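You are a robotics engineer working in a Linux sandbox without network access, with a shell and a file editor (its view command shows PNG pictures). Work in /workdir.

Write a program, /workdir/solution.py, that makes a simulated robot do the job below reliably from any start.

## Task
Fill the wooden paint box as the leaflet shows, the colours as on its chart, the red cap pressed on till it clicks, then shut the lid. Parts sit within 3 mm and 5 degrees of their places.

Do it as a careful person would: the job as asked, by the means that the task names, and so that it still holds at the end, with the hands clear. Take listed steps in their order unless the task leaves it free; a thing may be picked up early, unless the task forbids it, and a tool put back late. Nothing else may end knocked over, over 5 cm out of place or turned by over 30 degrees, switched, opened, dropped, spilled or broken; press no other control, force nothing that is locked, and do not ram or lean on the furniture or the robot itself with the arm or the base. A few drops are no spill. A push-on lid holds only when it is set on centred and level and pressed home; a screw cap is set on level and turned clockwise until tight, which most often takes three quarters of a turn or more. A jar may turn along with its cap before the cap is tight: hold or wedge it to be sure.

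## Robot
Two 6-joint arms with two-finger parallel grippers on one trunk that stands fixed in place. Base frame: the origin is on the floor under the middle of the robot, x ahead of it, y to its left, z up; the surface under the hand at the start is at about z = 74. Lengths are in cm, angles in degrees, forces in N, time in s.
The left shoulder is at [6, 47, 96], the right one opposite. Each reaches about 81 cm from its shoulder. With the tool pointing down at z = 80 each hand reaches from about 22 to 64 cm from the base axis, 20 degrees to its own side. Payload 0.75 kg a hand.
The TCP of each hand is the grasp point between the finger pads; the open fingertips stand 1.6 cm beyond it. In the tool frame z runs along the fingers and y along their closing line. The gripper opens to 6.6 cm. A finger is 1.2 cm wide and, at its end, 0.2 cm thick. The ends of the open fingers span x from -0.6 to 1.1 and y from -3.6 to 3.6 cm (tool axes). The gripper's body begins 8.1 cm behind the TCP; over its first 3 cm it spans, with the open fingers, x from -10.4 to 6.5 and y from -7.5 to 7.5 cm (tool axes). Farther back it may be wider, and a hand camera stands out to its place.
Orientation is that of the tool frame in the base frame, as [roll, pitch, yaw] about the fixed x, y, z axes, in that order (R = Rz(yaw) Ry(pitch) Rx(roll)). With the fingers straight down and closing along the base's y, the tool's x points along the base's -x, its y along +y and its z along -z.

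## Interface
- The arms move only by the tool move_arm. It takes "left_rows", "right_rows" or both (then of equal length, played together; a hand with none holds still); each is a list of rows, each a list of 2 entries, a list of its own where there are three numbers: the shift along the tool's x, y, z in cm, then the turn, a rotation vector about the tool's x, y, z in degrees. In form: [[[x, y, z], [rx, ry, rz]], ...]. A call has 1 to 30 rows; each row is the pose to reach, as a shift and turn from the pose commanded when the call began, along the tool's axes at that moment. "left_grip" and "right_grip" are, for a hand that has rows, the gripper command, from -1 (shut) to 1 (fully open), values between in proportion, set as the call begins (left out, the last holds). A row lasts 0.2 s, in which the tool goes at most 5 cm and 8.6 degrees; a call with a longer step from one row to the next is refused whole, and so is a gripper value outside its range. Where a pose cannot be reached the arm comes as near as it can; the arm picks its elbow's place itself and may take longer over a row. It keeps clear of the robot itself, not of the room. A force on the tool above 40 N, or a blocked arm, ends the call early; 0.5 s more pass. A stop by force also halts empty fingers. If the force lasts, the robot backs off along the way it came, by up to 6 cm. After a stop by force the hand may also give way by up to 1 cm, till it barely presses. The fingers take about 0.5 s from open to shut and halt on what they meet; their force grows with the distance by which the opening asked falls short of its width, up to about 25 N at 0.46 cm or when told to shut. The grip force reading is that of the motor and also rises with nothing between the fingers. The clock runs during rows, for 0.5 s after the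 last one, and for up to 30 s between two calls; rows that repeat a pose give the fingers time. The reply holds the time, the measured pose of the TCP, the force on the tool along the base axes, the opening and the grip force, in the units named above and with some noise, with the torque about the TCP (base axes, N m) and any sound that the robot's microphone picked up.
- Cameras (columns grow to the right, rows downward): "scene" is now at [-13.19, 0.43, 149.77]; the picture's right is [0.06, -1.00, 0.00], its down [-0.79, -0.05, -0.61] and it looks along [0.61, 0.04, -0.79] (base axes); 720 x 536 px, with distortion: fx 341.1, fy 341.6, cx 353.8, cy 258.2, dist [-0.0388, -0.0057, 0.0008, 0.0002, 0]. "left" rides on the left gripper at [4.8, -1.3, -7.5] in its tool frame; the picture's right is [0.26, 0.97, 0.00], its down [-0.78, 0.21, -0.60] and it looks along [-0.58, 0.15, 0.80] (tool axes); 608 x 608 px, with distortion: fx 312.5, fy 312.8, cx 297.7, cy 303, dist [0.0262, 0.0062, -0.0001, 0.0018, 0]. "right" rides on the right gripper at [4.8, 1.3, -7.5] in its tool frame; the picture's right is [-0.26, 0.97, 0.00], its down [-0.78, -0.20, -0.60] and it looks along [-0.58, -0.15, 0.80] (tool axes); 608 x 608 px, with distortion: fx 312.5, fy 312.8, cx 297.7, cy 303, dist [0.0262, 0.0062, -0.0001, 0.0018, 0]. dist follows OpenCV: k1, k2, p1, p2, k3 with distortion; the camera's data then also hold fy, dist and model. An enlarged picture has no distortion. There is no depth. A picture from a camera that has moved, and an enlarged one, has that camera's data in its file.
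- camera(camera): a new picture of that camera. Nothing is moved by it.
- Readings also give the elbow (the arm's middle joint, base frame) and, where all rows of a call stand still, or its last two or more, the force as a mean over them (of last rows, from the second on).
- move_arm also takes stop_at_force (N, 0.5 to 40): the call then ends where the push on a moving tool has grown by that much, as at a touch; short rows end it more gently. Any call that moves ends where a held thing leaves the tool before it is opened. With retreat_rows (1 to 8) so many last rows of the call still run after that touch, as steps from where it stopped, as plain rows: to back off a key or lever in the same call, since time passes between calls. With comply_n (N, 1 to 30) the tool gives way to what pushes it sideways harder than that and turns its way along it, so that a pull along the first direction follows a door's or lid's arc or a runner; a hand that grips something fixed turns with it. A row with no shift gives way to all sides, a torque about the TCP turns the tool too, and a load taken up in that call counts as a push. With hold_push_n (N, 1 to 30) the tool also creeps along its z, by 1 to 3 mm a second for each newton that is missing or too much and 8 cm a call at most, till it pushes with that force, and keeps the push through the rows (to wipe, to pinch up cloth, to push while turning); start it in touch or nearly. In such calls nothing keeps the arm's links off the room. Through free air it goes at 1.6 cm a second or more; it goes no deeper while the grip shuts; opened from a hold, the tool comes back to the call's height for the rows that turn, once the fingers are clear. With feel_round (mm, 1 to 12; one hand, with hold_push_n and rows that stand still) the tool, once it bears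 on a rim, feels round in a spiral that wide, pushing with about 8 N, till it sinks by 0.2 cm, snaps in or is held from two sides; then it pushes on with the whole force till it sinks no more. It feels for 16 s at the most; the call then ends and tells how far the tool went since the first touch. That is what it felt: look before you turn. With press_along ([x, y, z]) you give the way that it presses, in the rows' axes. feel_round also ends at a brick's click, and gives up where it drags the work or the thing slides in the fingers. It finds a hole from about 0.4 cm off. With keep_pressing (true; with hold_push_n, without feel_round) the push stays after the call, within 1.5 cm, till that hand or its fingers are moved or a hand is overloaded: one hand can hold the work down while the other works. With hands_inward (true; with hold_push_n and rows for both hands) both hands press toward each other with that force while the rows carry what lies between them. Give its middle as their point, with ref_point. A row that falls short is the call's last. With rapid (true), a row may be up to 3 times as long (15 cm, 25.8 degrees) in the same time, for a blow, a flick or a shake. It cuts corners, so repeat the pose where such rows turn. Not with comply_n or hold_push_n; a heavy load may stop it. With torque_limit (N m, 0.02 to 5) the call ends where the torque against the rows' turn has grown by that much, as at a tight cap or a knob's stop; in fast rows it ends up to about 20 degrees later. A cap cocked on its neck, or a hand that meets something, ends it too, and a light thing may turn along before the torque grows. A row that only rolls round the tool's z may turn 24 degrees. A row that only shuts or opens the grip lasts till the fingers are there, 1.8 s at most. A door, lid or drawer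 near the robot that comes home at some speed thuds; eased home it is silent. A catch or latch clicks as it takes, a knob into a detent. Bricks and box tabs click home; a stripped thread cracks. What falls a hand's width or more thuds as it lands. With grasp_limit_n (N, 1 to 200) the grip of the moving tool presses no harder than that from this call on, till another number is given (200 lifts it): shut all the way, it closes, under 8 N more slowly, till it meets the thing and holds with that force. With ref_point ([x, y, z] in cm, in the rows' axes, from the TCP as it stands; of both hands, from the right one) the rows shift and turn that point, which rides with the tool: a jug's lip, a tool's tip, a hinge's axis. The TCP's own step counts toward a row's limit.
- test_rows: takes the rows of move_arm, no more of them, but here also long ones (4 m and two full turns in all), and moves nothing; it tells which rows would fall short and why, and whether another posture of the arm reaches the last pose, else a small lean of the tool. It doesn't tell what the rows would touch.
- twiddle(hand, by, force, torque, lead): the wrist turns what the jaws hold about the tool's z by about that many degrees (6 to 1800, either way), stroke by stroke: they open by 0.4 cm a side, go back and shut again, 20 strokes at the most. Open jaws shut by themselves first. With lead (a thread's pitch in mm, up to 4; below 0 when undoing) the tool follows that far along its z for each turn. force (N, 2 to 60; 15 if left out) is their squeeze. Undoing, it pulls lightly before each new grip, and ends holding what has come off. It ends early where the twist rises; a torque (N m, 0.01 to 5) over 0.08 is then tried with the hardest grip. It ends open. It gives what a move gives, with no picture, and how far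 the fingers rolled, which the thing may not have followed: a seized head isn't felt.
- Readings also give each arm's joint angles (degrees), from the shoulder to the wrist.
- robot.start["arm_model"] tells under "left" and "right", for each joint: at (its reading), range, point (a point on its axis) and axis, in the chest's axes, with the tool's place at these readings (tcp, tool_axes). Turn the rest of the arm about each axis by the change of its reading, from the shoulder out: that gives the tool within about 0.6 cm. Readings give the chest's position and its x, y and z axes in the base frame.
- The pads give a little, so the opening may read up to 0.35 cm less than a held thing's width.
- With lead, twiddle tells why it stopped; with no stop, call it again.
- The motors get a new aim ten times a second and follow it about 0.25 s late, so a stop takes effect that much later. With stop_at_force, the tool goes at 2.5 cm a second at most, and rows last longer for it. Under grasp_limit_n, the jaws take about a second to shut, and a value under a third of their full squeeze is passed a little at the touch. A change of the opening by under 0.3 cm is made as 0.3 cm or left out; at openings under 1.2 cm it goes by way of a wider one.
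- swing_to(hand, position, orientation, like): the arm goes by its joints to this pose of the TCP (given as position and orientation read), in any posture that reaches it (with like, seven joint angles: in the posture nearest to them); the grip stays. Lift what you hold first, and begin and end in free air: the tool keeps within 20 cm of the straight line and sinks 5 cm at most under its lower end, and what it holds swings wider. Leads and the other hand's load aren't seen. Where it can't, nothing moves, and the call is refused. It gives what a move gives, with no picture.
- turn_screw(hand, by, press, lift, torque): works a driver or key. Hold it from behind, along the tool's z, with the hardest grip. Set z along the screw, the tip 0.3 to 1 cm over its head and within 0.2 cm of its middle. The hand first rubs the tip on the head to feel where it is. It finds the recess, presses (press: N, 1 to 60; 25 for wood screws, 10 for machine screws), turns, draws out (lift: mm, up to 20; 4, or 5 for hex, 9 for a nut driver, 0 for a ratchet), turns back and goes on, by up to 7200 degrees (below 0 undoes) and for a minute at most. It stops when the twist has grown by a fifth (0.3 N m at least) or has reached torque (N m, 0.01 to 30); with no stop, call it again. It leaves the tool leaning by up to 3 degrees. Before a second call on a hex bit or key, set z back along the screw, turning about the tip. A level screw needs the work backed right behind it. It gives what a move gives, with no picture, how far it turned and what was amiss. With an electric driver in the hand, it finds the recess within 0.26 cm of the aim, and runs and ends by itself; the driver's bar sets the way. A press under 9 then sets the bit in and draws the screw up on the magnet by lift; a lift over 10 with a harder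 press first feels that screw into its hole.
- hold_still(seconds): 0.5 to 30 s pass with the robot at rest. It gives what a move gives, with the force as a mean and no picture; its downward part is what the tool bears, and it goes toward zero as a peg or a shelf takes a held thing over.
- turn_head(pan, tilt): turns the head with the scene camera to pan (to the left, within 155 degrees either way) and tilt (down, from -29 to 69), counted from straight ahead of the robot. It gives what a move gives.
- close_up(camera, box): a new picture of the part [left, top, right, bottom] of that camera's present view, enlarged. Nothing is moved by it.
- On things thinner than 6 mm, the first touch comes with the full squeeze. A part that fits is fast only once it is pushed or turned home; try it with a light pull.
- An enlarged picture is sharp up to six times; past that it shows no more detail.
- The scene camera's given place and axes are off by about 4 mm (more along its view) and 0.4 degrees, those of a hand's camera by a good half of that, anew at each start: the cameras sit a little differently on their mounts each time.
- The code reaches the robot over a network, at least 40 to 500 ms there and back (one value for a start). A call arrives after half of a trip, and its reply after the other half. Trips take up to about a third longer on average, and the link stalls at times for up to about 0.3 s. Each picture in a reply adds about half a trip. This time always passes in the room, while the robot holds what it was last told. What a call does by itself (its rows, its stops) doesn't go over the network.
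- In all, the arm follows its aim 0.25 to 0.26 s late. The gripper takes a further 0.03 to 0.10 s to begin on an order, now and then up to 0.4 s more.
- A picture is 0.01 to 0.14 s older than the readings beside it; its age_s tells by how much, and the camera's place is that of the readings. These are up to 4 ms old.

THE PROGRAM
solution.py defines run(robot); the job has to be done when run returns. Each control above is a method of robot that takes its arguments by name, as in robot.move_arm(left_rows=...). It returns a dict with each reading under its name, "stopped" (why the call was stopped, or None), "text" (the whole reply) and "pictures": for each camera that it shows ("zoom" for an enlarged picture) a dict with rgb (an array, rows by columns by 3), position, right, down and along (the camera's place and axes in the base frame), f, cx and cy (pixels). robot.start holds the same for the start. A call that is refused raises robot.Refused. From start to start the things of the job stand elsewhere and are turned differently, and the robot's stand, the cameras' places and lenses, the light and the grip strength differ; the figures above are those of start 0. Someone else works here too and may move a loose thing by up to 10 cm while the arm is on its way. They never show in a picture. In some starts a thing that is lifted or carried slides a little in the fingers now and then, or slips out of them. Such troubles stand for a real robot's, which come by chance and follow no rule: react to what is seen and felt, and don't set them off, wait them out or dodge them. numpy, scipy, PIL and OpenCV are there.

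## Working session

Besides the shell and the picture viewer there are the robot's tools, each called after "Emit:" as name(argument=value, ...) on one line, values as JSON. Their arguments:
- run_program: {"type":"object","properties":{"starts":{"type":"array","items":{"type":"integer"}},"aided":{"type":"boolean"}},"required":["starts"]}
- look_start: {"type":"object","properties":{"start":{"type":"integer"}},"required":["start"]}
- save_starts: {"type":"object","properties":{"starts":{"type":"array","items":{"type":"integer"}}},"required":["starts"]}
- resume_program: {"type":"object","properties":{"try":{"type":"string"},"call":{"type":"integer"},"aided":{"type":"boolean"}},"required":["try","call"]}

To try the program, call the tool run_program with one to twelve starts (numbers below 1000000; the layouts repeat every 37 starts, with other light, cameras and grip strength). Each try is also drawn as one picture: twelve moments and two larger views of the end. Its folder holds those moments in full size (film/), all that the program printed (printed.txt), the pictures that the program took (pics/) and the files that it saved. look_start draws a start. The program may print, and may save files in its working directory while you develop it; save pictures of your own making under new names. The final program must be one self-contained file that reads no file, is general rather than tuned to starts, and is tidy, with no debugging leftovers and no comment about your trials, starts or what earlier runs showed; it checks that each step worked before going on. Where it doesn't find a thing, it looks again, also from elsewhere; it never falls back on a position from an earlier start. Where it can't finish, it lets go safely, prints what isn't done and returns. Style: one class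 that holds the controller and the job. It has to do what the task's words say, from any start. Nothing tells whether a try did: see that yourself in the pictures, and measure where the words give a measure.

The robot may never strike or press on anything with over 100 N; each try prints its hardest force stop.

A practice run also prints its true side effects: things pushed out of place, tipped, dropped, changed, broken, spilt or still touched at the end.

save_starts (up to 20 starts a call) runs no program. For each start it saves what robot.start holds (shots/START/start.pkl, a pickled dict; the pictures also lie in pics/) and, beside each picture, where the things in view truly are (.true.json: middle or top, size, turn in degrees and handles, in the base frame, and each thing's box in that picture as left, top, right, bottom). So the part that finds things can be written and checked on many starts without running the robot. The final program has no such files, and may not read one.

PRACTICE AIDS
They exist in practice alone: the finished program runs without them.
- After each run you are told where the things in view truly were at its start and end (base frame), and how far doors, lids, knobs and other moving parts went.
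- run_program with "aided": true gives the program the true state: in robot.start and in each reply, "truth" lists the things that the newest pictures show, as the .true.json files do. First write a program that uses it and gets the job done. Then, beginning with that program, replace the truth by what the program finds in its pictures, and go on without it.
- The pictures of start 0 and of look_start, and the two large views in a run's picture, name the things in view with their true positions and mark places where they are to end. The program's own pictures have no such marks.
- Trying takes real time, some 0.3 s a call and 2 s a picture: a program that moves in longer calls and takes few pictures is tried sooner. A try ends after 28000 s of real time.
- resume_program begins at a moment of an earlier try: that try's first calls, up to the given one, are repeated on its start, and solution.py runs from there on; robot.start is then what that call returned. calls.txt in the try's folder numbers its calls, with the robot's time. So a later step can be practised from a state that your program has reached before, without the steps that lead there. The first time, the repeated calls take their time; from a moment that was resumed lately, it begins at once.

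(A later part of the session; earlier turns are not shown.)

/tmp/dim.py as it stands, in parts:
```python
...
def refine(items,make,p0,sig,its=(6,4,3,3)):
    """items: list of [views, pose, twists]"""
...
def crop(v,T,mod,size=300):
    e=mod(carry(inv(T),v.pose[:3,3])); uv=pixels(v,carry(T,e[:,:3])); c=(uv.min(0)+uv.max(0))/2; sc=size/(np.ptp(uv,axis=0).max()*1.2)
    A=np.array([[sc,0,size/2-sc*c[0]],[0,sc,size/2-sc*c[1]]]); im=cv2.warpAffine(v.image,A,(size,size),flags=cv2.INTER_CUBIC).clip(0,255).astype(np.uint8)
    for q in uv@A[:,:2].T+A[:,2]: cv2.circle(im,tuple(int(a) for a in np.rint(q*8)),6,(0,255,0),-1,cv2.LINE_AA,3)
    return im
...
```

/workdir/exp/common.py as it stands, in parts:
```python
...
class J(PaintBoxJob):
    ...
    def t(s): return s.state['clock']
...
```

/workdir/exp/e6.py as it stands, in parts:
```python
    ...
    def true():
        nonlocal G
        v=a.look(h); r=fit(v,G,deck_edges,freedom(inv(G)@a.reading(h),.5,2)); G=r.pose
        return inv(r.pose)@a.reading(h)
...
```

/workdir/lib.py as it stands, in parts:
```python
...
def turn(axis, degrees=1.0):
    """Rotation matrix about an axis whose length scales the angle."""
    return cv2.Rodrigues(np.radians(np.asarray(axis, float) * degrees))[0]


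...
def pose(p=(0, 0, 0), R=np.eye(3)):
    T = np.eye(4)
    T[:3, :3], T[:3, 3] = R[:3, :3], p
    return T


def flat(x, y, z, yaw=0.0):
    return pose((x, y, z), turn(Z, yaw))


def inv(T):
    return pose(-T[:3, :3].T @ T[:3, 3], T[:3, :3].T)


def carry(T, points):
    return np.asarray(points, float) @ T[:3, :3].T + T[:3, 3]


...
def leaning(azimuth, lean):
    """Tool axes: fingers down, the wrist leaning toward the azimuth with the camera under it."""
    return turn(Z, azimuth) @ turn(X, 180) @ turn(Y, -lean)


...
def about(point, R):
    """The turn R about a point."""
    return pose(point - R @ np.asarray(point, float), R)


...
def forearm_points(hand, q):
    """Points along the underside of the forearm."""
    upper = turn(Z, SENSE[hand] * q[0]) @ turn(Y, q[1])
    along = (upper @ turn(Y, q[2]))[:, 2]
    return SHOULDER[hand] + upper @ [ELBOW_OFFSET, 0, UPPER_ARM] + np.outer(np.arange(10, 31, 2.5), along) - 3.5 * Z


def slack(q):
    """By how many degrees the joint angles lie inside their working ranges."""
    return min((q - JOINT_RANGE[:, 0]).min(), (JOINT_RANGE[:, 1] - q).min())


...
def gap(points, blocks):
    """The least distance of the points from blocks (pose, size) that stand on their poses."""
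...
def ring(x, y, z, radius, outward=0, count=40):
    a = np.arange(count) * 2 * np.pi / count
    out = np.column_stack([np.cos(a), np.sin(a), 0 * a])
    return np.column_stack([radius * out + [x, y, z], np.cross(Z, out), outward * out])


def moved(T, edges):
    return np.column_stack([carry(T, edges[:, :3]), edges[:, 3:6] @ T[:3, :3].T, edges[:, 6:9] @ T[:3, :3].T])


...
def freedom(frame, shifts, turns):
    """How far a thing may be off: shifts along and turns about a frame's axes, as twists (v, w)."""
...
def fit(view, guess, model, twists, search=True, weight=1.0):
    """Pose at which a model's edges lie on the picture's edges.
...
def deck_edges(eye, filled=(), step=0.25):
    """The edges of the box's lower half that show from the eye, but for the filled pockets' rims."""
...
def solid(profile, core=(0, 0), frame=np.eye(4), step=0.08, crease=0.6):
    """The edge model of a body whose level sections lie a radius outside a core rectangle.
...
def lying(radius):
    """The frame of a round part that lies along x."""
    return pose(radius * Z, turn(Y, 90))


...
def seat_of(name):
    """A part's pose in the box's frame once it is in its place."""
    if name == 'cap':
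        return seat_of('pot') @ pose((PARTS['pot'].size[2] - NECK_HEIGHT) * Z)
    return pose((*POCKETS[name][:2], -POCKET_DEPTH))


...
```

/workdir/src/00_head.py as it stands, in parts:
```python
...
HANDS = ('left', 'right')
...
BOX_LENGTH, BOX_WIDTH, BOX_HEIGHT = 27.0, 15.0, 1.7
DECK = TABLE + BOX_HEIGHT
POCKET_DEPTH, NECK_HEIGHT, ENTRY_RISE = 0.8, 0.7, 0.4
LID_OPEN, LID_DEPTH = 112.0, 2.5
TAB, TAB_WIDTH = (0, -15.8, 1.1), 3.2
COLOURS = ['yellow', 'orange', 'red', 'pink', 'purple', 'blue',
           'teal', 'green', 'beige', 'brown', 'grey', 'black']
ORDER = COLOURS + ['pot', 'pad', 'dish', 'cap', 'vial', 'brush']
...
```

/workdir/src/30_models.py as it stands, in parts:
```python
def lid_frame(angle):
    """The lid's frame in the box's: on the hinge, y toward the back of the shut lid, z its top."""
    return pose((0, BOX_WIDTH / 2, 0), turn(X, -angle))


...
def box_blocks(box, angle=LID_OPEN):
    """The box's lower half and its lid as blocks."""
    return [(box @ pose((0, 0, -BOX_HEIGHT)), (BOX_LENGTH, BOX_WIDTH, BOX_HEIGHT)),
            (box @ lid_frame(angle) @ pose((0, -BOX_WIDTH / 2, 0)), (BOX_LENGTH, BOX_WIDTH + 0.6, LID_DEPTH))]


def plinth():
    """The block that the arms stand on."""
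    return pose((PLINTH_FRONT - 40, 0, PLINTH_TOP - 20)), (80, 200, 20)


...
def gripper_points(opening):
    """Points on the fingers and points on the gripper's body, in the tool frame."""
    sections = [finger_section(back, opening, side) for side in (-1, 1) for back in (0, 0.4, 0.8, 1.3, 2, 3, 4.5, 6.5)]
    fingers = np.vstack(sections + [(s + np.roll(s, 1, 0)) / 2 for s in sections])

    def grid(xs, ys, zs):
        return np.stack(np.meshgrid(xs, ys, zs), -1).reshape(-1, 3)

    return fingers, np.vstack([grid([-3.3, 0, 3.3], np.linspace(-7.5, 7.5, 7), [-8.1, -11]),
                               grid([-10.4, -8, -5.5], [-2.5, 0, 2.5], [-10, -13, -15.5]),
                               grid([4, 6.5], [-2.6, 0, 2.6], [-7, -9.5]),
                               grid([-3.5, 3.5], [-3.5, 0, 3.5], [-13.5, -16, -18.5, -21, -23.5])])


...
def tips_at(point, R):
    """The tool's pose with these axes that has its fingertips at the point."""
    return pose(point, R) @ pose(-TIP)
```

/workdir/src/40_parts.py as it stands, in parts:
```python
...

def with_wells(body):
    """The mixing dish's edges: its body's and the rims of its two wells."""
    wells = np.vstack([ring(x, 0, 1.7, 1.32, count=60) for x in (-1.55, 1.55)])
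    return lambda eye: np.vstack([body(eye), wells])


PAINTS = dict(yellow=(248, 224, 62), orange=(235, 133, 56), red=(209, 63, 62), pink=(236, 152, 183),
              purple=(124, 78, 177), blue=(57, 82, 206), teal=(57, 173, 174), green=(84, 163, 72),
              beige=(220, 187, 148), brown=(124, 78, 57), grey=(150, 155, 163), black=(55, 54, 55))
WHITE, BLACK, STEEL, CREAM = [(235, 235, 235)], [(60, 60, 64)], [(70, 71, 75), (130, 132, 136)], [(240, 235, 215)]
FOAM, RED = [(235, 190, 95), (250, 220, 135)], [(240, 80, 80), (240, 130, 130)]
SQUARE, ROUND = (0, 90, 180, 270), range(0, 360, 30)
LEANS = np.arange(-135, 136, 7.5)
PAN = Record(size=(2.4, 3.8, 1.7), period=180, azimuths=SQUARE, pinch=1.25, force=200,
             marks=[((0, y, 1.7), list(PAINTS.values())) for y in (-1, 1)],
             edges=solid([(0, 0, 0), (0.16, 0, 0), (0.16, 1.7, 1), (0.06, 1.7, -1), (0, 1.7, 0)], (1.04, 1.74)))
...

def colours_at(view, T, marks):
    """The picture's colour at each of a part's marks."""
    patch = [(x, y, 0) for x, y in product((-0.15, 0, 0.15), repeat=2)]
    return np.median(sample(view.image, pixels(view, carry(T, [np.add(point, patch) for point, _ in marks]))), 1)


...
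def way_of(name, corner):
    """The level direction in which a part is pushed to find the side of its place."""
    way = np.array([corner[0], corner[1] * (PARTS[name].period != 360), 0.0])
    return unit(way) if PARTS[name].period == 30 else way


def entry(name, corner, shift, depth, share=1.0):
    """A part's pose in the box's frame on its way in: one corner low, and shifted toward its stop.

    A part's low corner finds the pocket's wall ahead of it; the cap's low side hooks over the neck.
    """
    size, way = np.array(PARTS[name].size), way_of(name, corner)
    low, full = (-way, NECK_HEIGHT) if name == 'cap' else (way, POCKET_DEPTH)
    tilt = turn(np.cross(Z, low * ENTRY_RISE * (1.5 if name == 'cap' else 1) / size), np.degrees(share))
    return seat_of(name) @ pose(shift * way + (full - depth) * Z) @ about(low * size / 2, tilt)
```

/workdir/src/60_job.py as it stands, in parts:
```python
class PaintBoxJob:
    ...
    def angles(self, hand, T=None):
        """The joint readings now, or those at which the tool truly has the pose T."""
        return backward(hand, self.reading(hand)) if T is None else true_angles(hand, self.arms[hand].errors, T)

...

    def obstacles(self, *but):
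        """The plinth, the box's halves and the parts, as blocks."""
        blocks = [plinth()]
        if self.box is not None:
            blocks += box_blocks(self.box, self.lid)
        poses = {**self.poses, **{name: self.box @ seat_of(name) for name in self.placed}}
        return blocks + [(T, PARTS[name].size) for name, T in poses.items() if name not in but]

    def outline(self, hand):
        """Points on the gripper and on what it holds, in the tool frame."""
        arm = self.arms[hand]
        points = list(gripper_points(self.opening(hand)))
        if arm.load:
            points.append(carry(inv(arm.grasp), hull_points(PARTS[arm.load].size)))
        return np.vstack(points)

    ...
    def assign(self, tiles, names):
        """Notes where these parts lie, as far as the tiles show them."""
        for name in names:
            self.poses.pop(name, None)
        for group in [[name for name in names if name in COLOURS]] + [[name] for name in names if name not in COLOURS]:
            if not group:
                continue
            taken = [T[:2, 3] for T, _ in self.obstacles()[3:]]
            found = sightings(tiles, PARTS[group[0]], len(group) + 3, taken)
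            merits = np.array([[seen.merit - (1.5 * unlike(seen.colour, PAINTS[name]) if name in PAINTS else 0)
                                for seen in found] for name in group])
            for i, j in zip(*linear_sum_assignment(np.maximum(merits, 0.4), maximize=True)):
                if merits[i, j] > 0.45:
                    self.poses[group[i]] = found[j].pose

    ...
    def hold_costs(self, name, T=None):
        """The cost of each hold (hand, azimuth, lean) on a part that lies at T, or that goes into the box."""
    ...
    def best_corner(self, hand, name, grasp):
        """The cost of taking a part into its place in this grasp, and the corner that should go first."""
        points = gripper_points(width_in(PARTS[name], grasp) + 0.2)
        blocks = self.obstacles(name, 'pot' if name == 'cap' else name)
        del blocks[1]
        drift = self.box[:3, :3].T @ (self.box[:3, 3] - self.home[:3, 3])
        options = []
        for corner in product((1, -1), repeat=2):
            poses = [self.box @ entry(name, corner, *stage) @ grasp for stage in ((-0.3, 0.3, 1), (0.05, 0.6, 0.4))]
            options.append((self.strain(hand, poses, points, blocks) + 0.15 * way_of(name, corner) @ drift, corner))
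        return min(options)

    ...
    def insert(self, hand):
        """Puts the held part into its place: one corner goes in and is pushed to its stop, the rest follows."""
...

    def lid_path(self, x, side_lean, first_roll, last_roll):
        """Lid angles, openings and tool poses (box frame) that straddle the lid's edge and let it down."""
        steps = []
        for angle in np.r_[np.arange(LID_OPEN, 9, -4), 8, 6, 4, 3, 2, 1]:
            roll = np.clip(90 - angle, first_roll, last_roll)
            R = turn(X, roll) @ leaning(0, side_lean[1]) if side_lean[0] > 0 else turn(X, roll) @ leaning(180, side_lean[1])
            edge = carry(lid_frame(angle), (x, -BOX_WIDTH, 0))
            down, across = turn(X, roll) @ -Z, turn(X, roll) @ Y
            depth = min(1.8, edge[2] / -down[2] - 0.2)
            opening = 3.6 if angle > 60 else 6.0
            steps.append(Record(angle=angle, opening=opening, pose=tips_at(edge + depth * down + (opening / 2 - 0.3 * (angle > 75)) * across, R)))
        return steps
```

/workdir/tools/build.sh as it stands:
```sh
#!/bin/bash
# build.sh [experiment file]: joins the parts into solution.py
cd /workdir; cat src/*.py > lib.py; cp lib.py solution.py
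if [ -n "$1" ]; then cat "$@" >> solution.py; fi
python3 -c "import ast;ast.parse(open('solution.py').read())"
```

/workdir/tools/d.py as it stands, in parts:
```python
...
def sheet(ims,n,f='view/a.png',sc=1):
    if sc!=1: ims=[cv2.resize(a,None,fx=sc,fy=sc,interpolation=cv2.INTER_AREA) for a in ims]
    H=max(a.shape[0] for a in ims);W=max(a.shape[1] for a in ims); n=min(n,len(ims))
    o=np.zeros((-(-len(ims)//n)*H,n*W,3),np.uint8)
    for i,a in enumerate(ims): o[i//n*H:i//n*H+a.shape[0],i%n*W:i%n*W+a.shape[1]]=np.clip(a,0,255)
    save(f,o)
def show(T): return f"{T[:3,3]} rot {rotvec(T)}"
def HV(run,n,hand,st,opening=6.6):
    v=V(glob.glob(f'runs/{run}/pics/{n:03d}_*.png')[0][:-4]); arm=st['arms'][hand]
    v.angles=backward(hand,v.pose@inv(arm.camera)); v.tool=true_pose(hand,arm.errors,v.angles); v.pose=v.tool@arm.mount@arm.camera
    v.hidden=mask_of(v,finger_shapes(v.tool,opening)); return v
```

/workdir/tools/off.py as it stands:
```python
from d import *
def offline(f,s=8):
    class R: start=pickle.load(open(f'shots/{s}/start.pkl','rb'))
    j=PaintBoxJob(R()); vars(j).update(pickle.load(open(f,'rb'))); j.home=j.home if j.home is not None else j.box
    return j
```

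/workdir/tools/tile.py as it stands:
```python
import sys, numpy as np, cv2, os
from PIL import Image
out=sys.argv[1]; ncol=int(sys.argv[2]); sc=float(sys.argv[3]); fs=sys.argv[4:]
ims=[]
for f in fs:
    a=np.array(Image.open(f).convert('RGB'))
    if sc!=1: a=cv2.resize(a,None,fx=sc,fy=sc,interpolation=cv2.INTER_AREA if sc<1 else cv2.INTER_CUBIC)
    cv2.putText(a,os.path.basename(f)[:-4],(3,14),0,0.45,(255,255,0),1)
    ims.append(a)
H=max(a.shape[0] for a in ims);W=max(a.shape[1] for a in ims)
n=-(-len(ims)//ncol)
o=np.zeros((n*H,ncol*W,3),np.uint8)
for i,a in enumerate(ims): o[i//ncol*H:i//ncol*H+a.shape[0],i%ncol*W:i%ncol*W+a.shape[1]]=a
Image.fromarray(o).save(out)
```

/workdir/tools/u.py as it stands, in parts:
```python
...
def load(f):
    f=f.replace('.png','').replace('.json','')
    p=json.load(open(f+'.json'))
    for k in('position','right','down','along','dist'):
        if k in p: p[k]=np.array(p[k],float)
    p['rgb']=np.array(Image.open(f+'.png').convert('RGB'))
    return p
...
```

View /workdir/view/a.png

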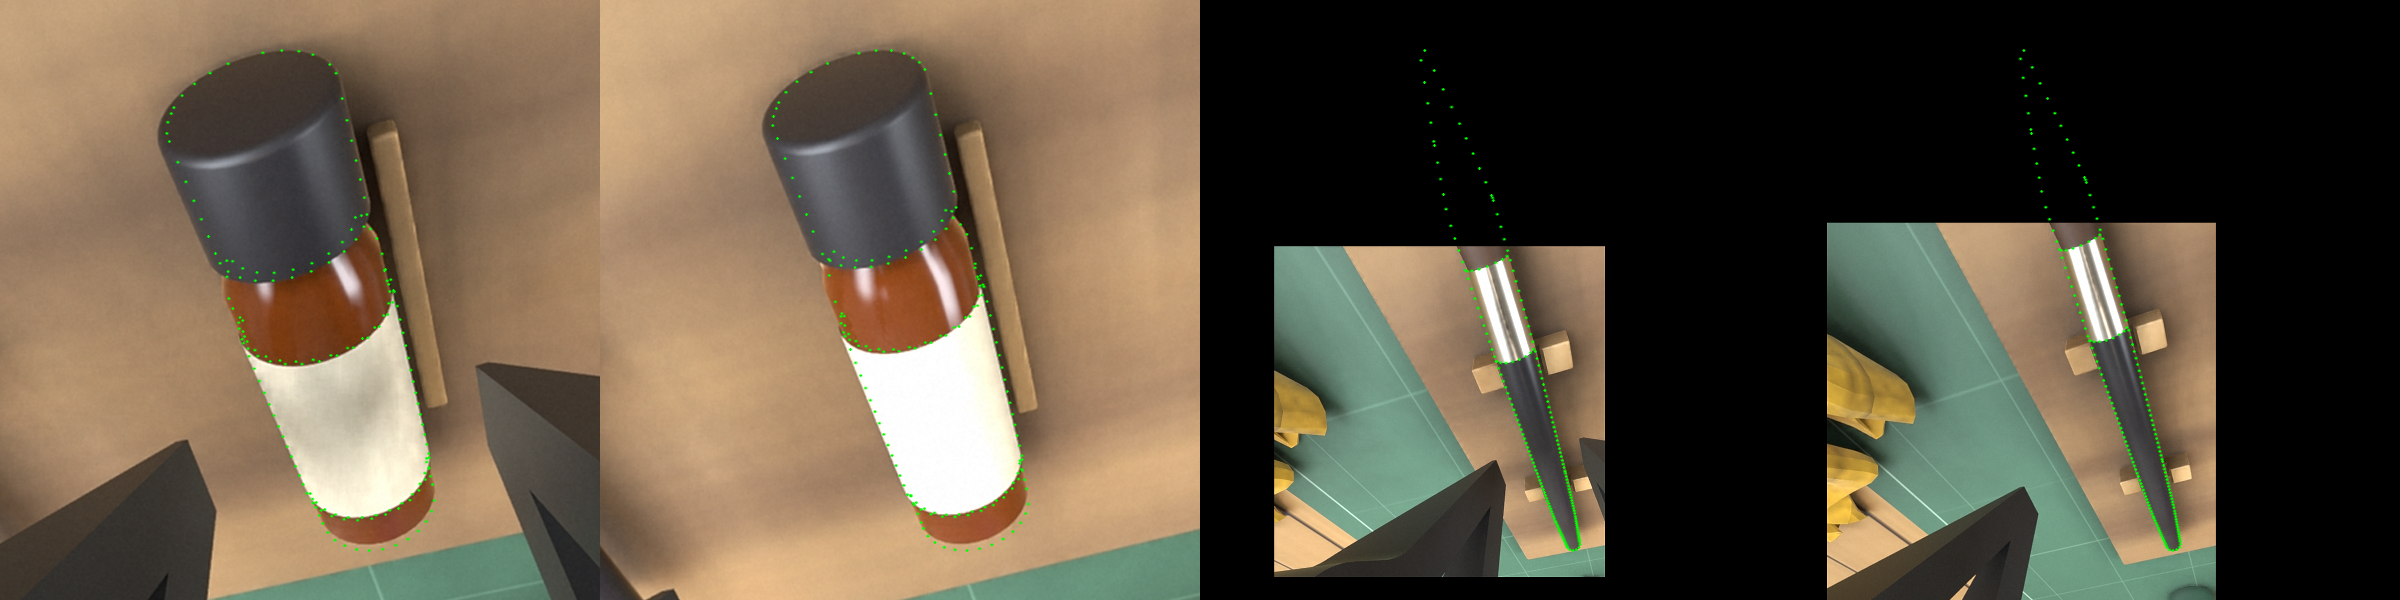

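```bash
cd /workdir; cat > /tmp/p.py <<'E'
exec(open('/tmp/dim.py').read())
st0=pickle.load(open('runs/020_start8/state_271_black.pkl','rb'))
R=lambda n,o=6.6:HV('021_start8',n,'right',st0,o)
def vial(p,step):
    r,l0,l1,sh,c0,rc,rb,rn,L=p
    return solid([(0,-L,0),(rb,-L,0),(r,-L+.15,0),(r,l0,1),(r,l1,0),(r,sh,0),(rn,c0,-1),(rc,c0,-1),(rc,L-.07,-1),(rc-0.07,L,-1),(0,L,0)],frame=lying(0.9),step=step)
p0=np.array([0.9,-2.2,0.65,1.3,1.68,0.9,0.77,0.75,3.05])
g=flat(48.03,-25.15,74.55,-90.4)
items=[[[R(539,2.8),R(537)],g,freedom(pose(.9*Z),(0.2,0.2,0.01),(0,0.01,2))]]
p=refine(items,vial,p0,0.1,(14,10,7,5,3,3)); print(p.round(3).tolist(),show(items[0][1]))
ims=[crop(v,items[0][1],vial(p,0.15),500) for v in items[0][0]]
v=R(553); b=fit(v,st0['box'],lambda e:deck_edges(e,COLOURS+['pad','dish','vial'],0.1),freedom(np.eye(4),0.4,(0.5,0.5,1)))
g=b.pose@seat_of('vial')@pose((-0.7,0,0.4),turn(Y,7))
r=max((fit(v,g@pose(np.random.randn(3)*.2),vial(p,0.08),freedom(pose(.9*Z),0.3,(0,4,3))) for _ in range(20)),key=lambda r:r.met); print(r.met,show(inv(b.pose@seat_of('vial'))@r.pose))
ims.append(crop(v,r.pose,vial(p,0.15),500))
sheet(ims,4)
E
python3 /tmp/p.py
```

```text
[0.923, -2.212, 0.614, 1.041, 1.69, 0.89, 0.795, 0.769, 2.999] [ 48.05 -25.14  74.55] rot [ -0.01  -0.01 -89.77]
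0.7774566473988439 [-0.57  0.09  0.3 ] rot [0.01 8.31 0.13]
```

View /workdir/view/a.png

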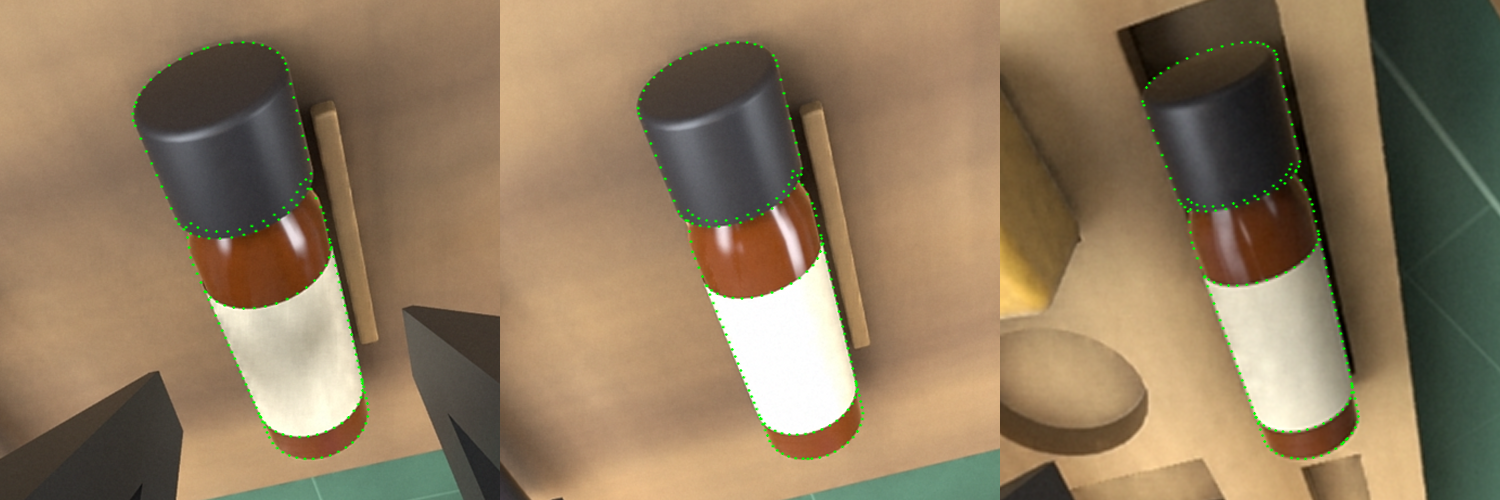

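```bash
cd /workdir; python3 - <<'E'
s=open('src/40_parts.py').read()
a=s.index("def with_wells"); b=s.index("PAINTS =")
s=s[:a]+'''def with_wells(body):
    """The mixing dish's edges: its body's and the rims of its two oval wells."""
    well = ring(0, 0, 1.7, 1.0, count=60) * np.tile([1.36, 1.25, 1], 3)
    wells = np.vstack([moved(pose(x * X), well) for x in (-1.55, 1.55)])
    return lambda eye: np.vstack([body(eye), wells])


'''+s[b:]
a=s.index("PAN = Record"); b=s.index("def colours_at")
s=s[:a]+'''PAN = Record(size=(2.4, 3.8, 1.7), period=180, azimuths=SQUARE, pinch=1.25, force=200, bite=0.3, play=0.05,
             marks=[((0, y, 1.7), list(PAINTS.values())) for y in (-1, 1)],
             edges=solid([(0, 0, 0), (0.16, 0, 0), (0.16, 1.7, 1), (0.06, 1.7, -1), (0, 1.7, 0)], (1.04, 1.74)))
PARTS = dict.fromkeys(COLOURS, PAN)
PARTS['pot'] = Record(size=(3.2, 3.2, 2.0), period=30, azimuths=ROUND, pinch=0.85, force=200, bite=0.3, play=0.05,
                      marks=[((0, y, 2), STEEL) for y in (-0.6, 0.6)],
                      edges=solid([(0, 0, 0), (1.6, 0, 0), (1.6, 1.3, 0), (1.4, 1.3, 0), (1.4, 1.84, 0),
                                   (1.29, 2, 0), (0, 2, 0)], crease=0.95))
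PARTS['pad'] = Record(size=(2.6, 3.8, 1.9), period=180, azimuths=SQUARE, pinch=1.05, force=4, bite=0.45, play=0.05,
                      marks=[((0, y, 1.9), FOAM) for y in (-1.1, 0, 1.1)],
                      edges=solid([(0, 0, 0), (0.15, 0.04, 0), (0.26, 0.15, 0), (0.3, 0.3, 0), (0.3, 1.6, 0),
                                   (0.26, 1.75, 0), (0.15, 1.86, 0), (0, 1.9, 0), (-0.1, 1.9, 0)], (1.0, 1.6)))
PARTS['dish'] = Record(size=(6.6, 3.8, 1.7), period=180, azimuths=(0, 180), pinch=1.15, force=200, bite=0.3, play=0.05,
                       marks=[((x, y, 1.7), WHITE) for x, y in ((0, 1.3), (0, -1.3), (2.7, 1.3), (-2.7, -1.3))],
                       edges=with_wells(solid([(0, 0, 1), (0.03, 0, 1), (0.03, 1.7, 1), (0, 1.7, 1)], (3.27, 1.87))))
PARTS['cap'] = Record(size=(3.3, 3.3, 1.0), period=30, azimuths=ROUND, pinch=0.35, force=200, bite=0.3, play=0.05,
                      marks=[((x, y, 1), RED) for x, y in ((1, 0), (-0.5, 0.9), (-0.5, -0.9))],
                      edges=solid([(0, 0, 0), (1.655, 0, 0), (1.655, 0.92, 0), (1.56, 1.02, 0.1), (0, 1.02, 0)]))
PARTS['vial'] = Record(size=(6.0, 1.8, 1.8), period=360, azimuths=(0, 180), pinch=0.6, force=200, bite=0.55, play=0.2,
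                       marks=[((-1.6, 0, 1.7), CREAM), ((0, 0, 1.7), CREAM), ((2.4, 0, 1.7), BLACK + STEEL)],
                       edges=solid([(0, -3, 0), (0.79, -3, 0), (0.91, -2.85, 0), (0.92, -2.21, 1), (0.92, 0.61, 0),
                                    (0.9, 1.1, 0), (0.77, 1.69, -1), (0.89, 1.69, -1), (0.89, 2.93, -1), (0.82, 3, -1),
                                    (0, 3, 0)], frame=lying(0.9)))
PARTS['brush'] = Record(size=(15.4, 1.15, 1.15), period=360, azimuths=(0, 180), pinch=0.3, force=200, bite=0.65, play=0.2,
                        marks=[((-3, 0, 0.6), STEEL), ((2, 0, 0.6), STEEL), ((4, 0, 0.9), WHITE + CREAM),
                               ((6, 0, 0.6), [(95, 70, 62)])],
                        edges=solid([(0, -7.7, -1), (0.37, -7.7, -1), (0.52, -5, -1), (0.56, -2, -1), (0.58, 2.97, 1),
                                     (0.53, 5, -1), (0.5, 5.9, -1), (0.29, 6.8, -1), (0.03, 7.7, 0)],
                                    frame=lying(0.575), step=0.15))


'''+s[b:]
open('src/40_parts.py','w').write(s)
E
tools/build.sh; cat /tmp/t2.py; python3 - <<'E'
import json
for s in range(37):
    T={t['name'].split()[0]:t for t in json.load(open(f'/workdir/shots/{s}/pics/000_scene.true.json'))['things']}
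    import numpy as np
    P=np.array([t['centre'] for t in T.values() if 'pan' in t['name']])
    print(s,T['wooden']['centre'][:2],T['wooden']['yaw'],'pans x',P[:,0].min(),P[:,0].max(),'y',P[:,1].min(),P[:,1].max())
E
```

```text
import sys; sys.path.insert(0,'/workdir/tools')
from d import *
class R: pass
for s in (5,8,9,12,16,33,36):
    r=R(); r.start=pickle.load(open(f'shots/{s}/start.pkl','rb')); j=PaintBoxJob(r)
    t=json.load(open(f'shots/{s}/pics/000_scene.true.json'))['things'][0]
    j.box=flat(*t['centre'][:2],DECK,t['yaw']); j.look=lambda c,p=None: j.lenses['scene']
    j.survey_room(); t0=time.time()
    goal=j.in_room(39,0,-120); out=[]
    vp=[len(j.viewpoints(h,7)) for h in HANDS] if s%6==0 else ''
    try:
      for _ in range(8):
        off=inv(goal)@j.box
        if norm(off[:2,3])<1.5 and abs(yaw_of(off))<6: break
        p=j.box_path(goal); k=j.best_stroke(p); j.box=k.path[-1]; out.append((k.hand[0],len(k.path),len(p)))
    except RuntimeError as e: out.append(str(e))
    print(s,np.array(list(vars(j.room).values())),goal[:2,3],out,vp,'%.1f'%(time.time()-t0))
0 [46.6, -0.9] 51.0 pans x 27.7 52.8 y 21.2 39.4
1 [48.2, -6.7] -151.0 pans x 36.7 63.5 y 14.5 34.2
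2 [42.6, -1.0] -114.0 pans x 37.2 57.9 y 21.2 39.4
3 [49.5, 9.4] -18.0 pans x 34.6 62.9 y 31.2 49.5
4 [41.9, -1.2] -143.0 pans x 32.1 58.8 y 21.2 39.4
5 [53.2, -5.0] 17.0 pans x 37.2 68.2 y 20.1 39.6
6 [42.1, 3.2] -6.0 pans x 33.5 55.8 y 24.2 44.5
7 [45.6, -1.2] 109.0 pans x 37.1 61.2 y 21.2 39.4
8 [49.2, -0.9] 115.0 pans x 29.4 54.2 y 21.2 39.5
9 [49.5, -14.6] 16.0 pans x 27.4 56.6 y 9.0 29.5
10 [47.5, -2.2] 104.0 pans x 31.0 59.6 y 21.2 39.3
11 [51.7, -5.5] 60.0 pans x 37.1 64.2 y 16.2 34.4
12 [57.7, -1.9] 173.0 pans x 41.9 65.6 y 20.4 39.4
13 [57.2, -4.8] -88.0 pans x 41.8 67.7 y 15.4 34.4
14 [50.9, 3.3] 58.0 pans x 29.1 57.7 y 26.0 43.9
15 [50.1, -6.3] 168.0 pans x 29.4 50.8 y 14.3 34.0
16 [58.3, -2.2] 6.0 pans x 39.0 63.1 y 21.2 39.5
17 [47.0, -1.3] -52.0 pans x 36.5 62.4 y 20.9 39.5
18 [40.5, 4.3] -103.0 pans x 29.4 54.9 y 26.2 44.6
19 [38.0, -6.8] -108.0 pans x 30.3 56.9 y 15.4 34.3
20 [55.2, 1.7] -8.0 pans x 37.2 63.1 y 19.0 39.4
21 [47.2, -1.6] 158.0 pans x 33.2 60.6 y 20.2 41.2
22 [55.8, -4.9] 107.0 pans x 35.2 63.4 y 16.2 34.4
23 [49.2, -6.3] -73.0 pans x 26.1 52.8 y 16.2 34.5
24 [49.6, -1.5] -86.0 pans x 41.2 63.4 y 19.3 38.8
25 [54.1, -7.7] -166.0 pans x 36.1 62.9 y 16.2 34.1
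26 [50.7, 4.5] 147.0 pans x 36.2 58.1 y 26.2 44.4
27 [50.6, -3.8] -6.0 pans x 38.1 62.9 y 21.2 39.4
28 [56.6, 3.3] 170.0 pans x 37.8 64.3 y 25.4 44.5
29 [56.0, 4.3] 116.0 pans x 41.1 62.8 y 26.2 44.5
30 [56.7, 5.9] 0.0 pans x 37.4 58.2 y 29.2 49.3
31 [47.9, 5.2] -169.0 pans x 32.1 55.6 y 26.2 44.3
32 [53.2, -7.1] 178.0 pans x 42.2 64.2 y 16.2 34.5
33 [58.3, -1.0] 111.0 pans x 43.2 65.9 y 20.5 39.3
34 [37.9, -10.7] -91.0 pans x 28.7 50.3 y 8.9 29.4
35 [45.5, 5.7] 8.0 pans x 31.3 54.2 y 26.2 44.2
36 [44.7, -13.2] -89.0 pans x 41.1 66.1 y 8.7 29.1
```

```bash
cd /workdir; python3 - <<'E'
s=open('src/30_models.py').read()
s=s.replace('''def plinth():''','''def lid_walls(box, angle):
    """The hollow lid as blocks: its panel, its front wall and its side walls."""
    lid = box @ lid_frame(angle) @ pose((0, -BOX_WIDTH / 2, 0))
    sides = [(lid @ pose((side * BOX_LENGTH / 2, 0, 0)), (1.6, BOX_WIDTH, LID_DEPTH)) for side in (-1, 1)]
    return sides + [(lid @ pose((0, 0, LID_DEPTH - 0.8)), (BOX_LENGTH, BOX_WIDTH, 1.2)),
                    (lid @ pose((0, -BOX_WIDTH / 2 - 0.2, 0)), (BOX_LENGTH, 2.0, LID_DEPTH))]


def tab_hold(angle, azimuth, lean):
    """The tool's pose in the box's frame that pinches the lid's tab, the wrist leaning to the front."""
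    R = leaning(azimuth, lean if azimuth == 270 else -lean)
    return tips_at(carry(lid_frame(angle), TAB), R) @ pose(0.3 * Z)


def plinth():''')
s=s.replace("np.vstack([grid([-3.3, 0, 3.3], np.linspace(-7.5, 7.5, 7), [-8.1, -11]),","np.vstack([grid(np.linspace(-3.3, 3.3, 5), np.linspace(-7.5, 7.5, 7), [-8.1, -9.6, -11]),")
open('src/30_models.py','w').write(s)

s=open('src/40_parts.py').read()
a=s.index("def entry(")
s=s[:a]+'''def entry(name, corner, shift, depth, share=1.0):
    """A part's pose in the box's frame on its way in: one corner low, and shifted toward its stop.

    A part's low corner finds the pocket's wall ahead of it; the cap's low side hooks over the neck.
    """
    part, way = PARTS[name], way_of(name, corner)
    size = np.array(part.size)
    low, full, rise = (-way, NECK_HEIGHT, 0.6) if name == 'cap' else (way, POCKET_DEPTH, part.bite + 0.1)
    tilt = turn(np.cross(Z, low * rise / size), np.degrees(share))
    return seat_of(name) @ pose(shift * way + (full - depth) * Z) @ about(low * size / 2, tilt)


def entry_stages(part):
    """The way in, as rows of shift, depth, share of the tilt, sideways push and downward push."""
    stop = part.play + 0.07
    stages = [(-0.3, depth, 1, 0, 0) for depth in np.r_[np.arange(-0.1, part.bite - 0.05, 0.2), part.bite, part.bite]]
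    stages += [(shift, part.bite, 1, push, 0) for shift, push in zip(np.linspace(-0.3, stop, 4)[1:], (0.3, 0.6, 0.9))]
    stages += stages[-1:] * 2
    stages += [(stop, part.bite + (POCKET_DEPTH - part.bite) * share, 1 - share, 0.9, 2.5 * share)
               for share in np.arange(1, 9) / 8]
    return stages + [(0.05, POCKET_DEPTH, 0, 0.5, 4), (0, POCKET_DEPTH, 0, 0, 4)]


def misfit(name, off):
    """How far a part that is off its seat by this pose lies beyond its play, or sticks up."""
    part = PARTS[name]
    rim = np.array(list(product((-0.5, 0.5), (-0.5, 0.5), [0]))) * part.size
    aside = carry(off, part.size[2] / 2 * Z)[:2]
    return max(np.abs(aside).max() - part.play, np.abs(carry(off, rim)[:, 2]).max() / 1.5)
'''
open('src/40_parts.py','w').write(s)
s=open('src/00_head.py').read().replace("POCKET_DEPTH, NECK_HEIGHT, ENTRY_RISE = 0.8, 0.7, 0.4","POCKET_DEPTH, NECK_HEIGHT = 0.8, 0.7"); open('src/00_head.py','w').write(s)

s=open('src/60_job.py').read()
a=s.index("    def obstacles("); b=s.index("    def outline(")
s=s[:a]+'''    def part_blocks(self, *but):
        """The loose parts and those in the box, as blocks."""
        poses = {**self.poses, **{name: self.box @ seat_of(name) for name in self.placed}}
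        return [(T, PARTS[name].size) for name, T in poses.items() if name not in but]

    def obstacles(self, *but):
        """The plinth, the box's deck and lid and the parts, as blocks."""
        blocks = [plinth()] + self.part_blocks(*but)
        if self.box is not None:
            blocks += lid_walls(self.box, self.lid) + box_blocks(self.box)[:1] * ('deck' not in but)
        return blocks

'''+s[b:]
s=s.replace("for T, _ in self.obstacles()[3:]]","for T, _ in self.part_blocks()]")
s=s.replace("""        blocks = self.obstacles(name, 'pot' if name == 'cap' else name)
        del blocks[1]
""","""        blocks = self.obstacles(name, 'deck', 'pot' if name == 'cap' else name)
""")
s=s.replace("for stage in ((-0.3, 0.3, 1), (0.05, 0.6, 0.4))]","for stage in ((-0.3, PARTS[name].bite, 1), (0.05, 0.6, 0.2))]")
a=s.index("    def lid_path(")
s=s[:a]+'''    def lid_stroke(self, box, angle):
        """The hand, and its poses in the box's frame, that best take the lid down by its tab."""
        fingers, body = gripper_points(TAB_WIDTH)
        points = np.vstack([fingers[fingers[:, 2] < 0], body])
        best = Record(ease=0, hand=None)
        for hand, azimuth, first, last in product(HANDS, (270, 90), range(15, 80, 5), range(20, 50, 5)):
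            def hold(a):
                return tab_hold(a, azimuth, np.interp(a, (0, 60, LID_OPEN), (last, (first + last) / 2, first)))

            ease = np.inf
            for a in np.linspace(angle, 0, 7):
                T = box @ hold(a)
                q = self.angles(hand, T)
                ease = min(ease, slack(q))
                if ease <= best.ease:
                    break
                near = np.vstack([carry(T, points), forearm_points(hand, q)])
                ease = min(ease, 25 * gap(near, [plinth()] + box_blocks(box, a)))
            if ease > best.ease:
                best = Record(ease=ease, hand=hand, holds=[hold(a) for a in np.r_[np.arange(angle, 9, -3), 8, 6, 4, 3, 2, 1, 0]])
        return best
'''
open('src/60_job.py','w').write(s)
E
tools/build.sh; cat > /tmp/p.py <<'E'
import sys; sys.path.insert(0,'/workdir/tools')
from off import *
from multiprocessing import Pool
j=offline('runs/020_start8/state_271_black.pkl'); j.poses={}
for h in HANDS: j.arms[h].errors[:]=0
PARTS['pot'].azimuths=SQUARE
def f(a):
    x,y,yaw=a; j.box=j.home=flat(x,y,DECK,yaw); out=[]
    for n in ('yellow','blue','teal','black','pot','pad','dish','vial','brush'):
        j.placed=ORDER[:ORDER.index(n)]; c=j.hold_costs(n).min((1,2))
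        out.append('/'.join('-' if v>99 else '%.0f'%v for v in c))
    k=j.lid_stroke(j.box,112)
    return f"{a} "+' '.join(f'{o:5s}' for o in out)+f" lid {k.hand} {k.ease:.0f}"
with Pool(2) as p:
    for l in p.map(f,[(x,y,yaw) for x in (39,44,49) for y in (-12,0,10) for yaw in (-90,-105,-120,-135)]): print(l)
E
time OMP_NUM_THREADS=1 python3 /tmp/p.py
```

```text
(39, -12, -90) 2/1   -/0   1/1   6/0   -/0   -/0   -/0   -/0   2/0   lid right 27
(39, -12, -105) 2/1   -/0   1/1   -/0   -/0   -/0   -/0   -/0   2/0   lid right 27
(39, -12, -120) 3/2   -/0   1/1   10/0  -/0   -/0   -/0   -/0   3/0   lid right 24
(39, -12, -135) 5/2   -/0   2/1   6/0   6/0   7/0   -/0   -/0   -/0   lid right 19
(39, 0, -90) 0/-   2/1   0/3   1/0   2/0   3/0   7/1   2/0   0/1   lid left 18
(39, 0, -105) 0/8   3/1   0/3   1/0   2/0   3/0   10/1  1/0   0/1   lid left 19
(39, 0, -120) 1/7   4/0   0/4   1/0   1/0   2/0   -/0   1/0   0/2   lid left 15
(39, 0, -135) 1/6   3/0   0/4   1/0   1/0   1/0   -/0   1/0   0/2   lid left 14
(39, 10, -90) 0/-   0/5   0/-   0/2   0/1   1/1   1/-   0/1   0/4   lid left 27
(39, 10, -105) 1/-   0/2   0/-   0/2   0/1   1/0   1/5   0/1   0/5   lid left 22
(39, 10, -120) 1/-   1/2   0/-   0/2   0/1   0/0   1/4   0/1   0/6   lid left 8
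(39, 10, -135) 1/-   1/1   0/-   0/2   0/1   0/0   1/3   0/1   0/-   lid left 3
(44, -12, -90) 3/2   -/0   1/1   -/0   -/0   -/0   -/0   -/0   2/0   lid right 26
(44, -12, -105) 4/2   -/0   2/1   -/0   -/0   -/0   -/0   -/0   3/0   lid right 27
(44, -12, -120) 5/2   -/0   2/2   -/0   -/0   -/0   -/0   -/0   -/0   lid right 22
(44, -12, -135) 7/3   -/0   3/2   8/0   8/0   -/0   -/0   -/0   -/1   lid right 17
(44, 0, -90) 0/-   5/1   0/6   2/1   3/0   6/0   -/2   3/0   0/2   lid left 11
(44, 0, -105) 1/-   6/1   0/5   2/1   4/0   5/0   -/1   2/0   0/2   lid left 14
(44, 0, -120) 1/-   5/1   1/6   3/1   2/0   2/0   -/1   2/0   1/2   lid left 13
(44, 0, -135) 2/-   4/1   1/6   3/1   1/0   1/0   -/1   1/0   1/3   lid left 13
(44, 10, -90) 0/-   1/-   0/-   0/3   1/2   1/1   3/-   1/1   0/7   lid left 24
(44, 10, -105) 1/-   1/5   0/-   0/2   1/1   1/1   2/-   0/1   0/8   lid left 19
(44, 10, -120) 1/-   1/4   0/-   0/2   0/1   1/1   2/-   0/1   0/-   lid left 10
(44, 10, -135) 1/-   1/3   0/-   0/2   0/2   0/1   2/7   0/1   0/-   lid left 7
(49, -12, -90) 6/5   -/1   2/2   -/0   -/0   -/0   -/1   -/0   4/1   lid right 23
(49, -12, -105) 7/7   -/0   3/2   -/0   -/0   -/0   -/1   -/0   8/1   lid right 22
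(49, -12, -120) -/6   -/0   4/3   -/0   -/0   -/0   -/0   -/0   -/1   lid right 19
(49, -12, -135) -/5   -/0   6/3   11/0  -/0   -/0   -/0   -/0   -/1   lid right 13
(49, 0, -90) 1/-   -/5   0/-   3/1   6/1   -/0   -/-   5/0   1/3   lid None 0
(49, 0, -105) 2/-   10/2  1/-   5/1   6/1   -/0   -/5   4/0   1/3   lid left 4
(49, 0, -120) 3/-   7/1   1/-   4/1   3/1   3/0   -/3   4/0   1/3   lid left 7
(49, 0, -135) 4/-   6/1   2/-   4/1   2/1   2/0   -/2   3/1   2/4   lid left 3
(49, 10, -90) 0/-   2/-   0/-   1/6   2/4   3/2   8/-   1/2   0/-   lid left 21
(49, 10, -105) 1/-   4/-   0/-   1/4   1/2   1/1   -/-   1/1   0/-   lid left 16
(49, 10, -120) 1/-   3/-   0/-   1/3   1/2   1/1   -/-   1/2   0/-   lid left 13
(49, 10, -135) 2/-   3/6   1/-   1/4   1/2   1/1   -/-   0/2   0/-   lid left 12
real	0m46.547s
user	1m27.546s
sys	0m0.136s
```

```bash
cd /workdir; ls runs/017_start33 | head -30; cut -c1-200 runs/017_start33/log.txt | tail -40; f=($(ls runs/017_start33/pics/*zoom.png)); echo ${f[@]##*/}
```

```text
calls.txt
film
film.png
pics
printed.txt
solution.py
state.pkl
views.pkl
006_zoom.png 029_zoom.png 052_zoom.png 082_zoom.png 099_zoom.png 114_zoom.png 130_zoom.png 131_zoom.png 133_zoom.png 134_zoom.png 135_zoom.png 136_zoom.png 137_zoom.png 138_zoom.png 139_zoom.pngcut: runs/017_start33/log.txt: No such file or directory
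```

```bash
cd /workdir; cut -c1-220 runs/017_start33/printed.txt | tail -50; cd runs/017_start33; python3 ../../tools/tile.py /workdir/view/a.png 3 0.8 pics/052_zoom.png pics/082_zoom.png pics/099_zoom.png pics/114_zoom.png pics/130_zoom.png film/09*.png
```

```text
box [58.11 -0.79 75.4 ] [  0.     0.   111.45] 10.1
goal [48.   0.  75.4] [  -0.   -0. -120.]
left [11.2  -5.2  -0.45] 25 30 want [48.   0.  75.4] [  -0.     -0.   -144.72] est [45.69 -1.35] got [45.46 -3.33 75.4 ] [  -0.     -0.   -156.06] 134.7
left [ 0.3   4.35 -0.38] 11 11 want [48.   0.  75.4] [  -0.   -0. -120.] est [49.12  1.09] got [45.5  -1.75 75.4 ] [  -0.     -0.   -157.08] 162.8
left [ 0.3  -0.95 -0.52] 11 11 want [48.   0.  75.4] [  -0.   -0. -120.] est [46.2  -1.01] got [45.73 -1.17 75.4 ] [  -0.     -0.   -157.55] 190.5
left [ 0.3  -0.95 -0.52] 10 10 want [48.   0.  75.4] [  -0.   -0. -120.] est [46.14 -0.62] got [45.35 -1.07 75.4 ] [  -0.     -0.   -155.46] 219.3
calls 219.3
```

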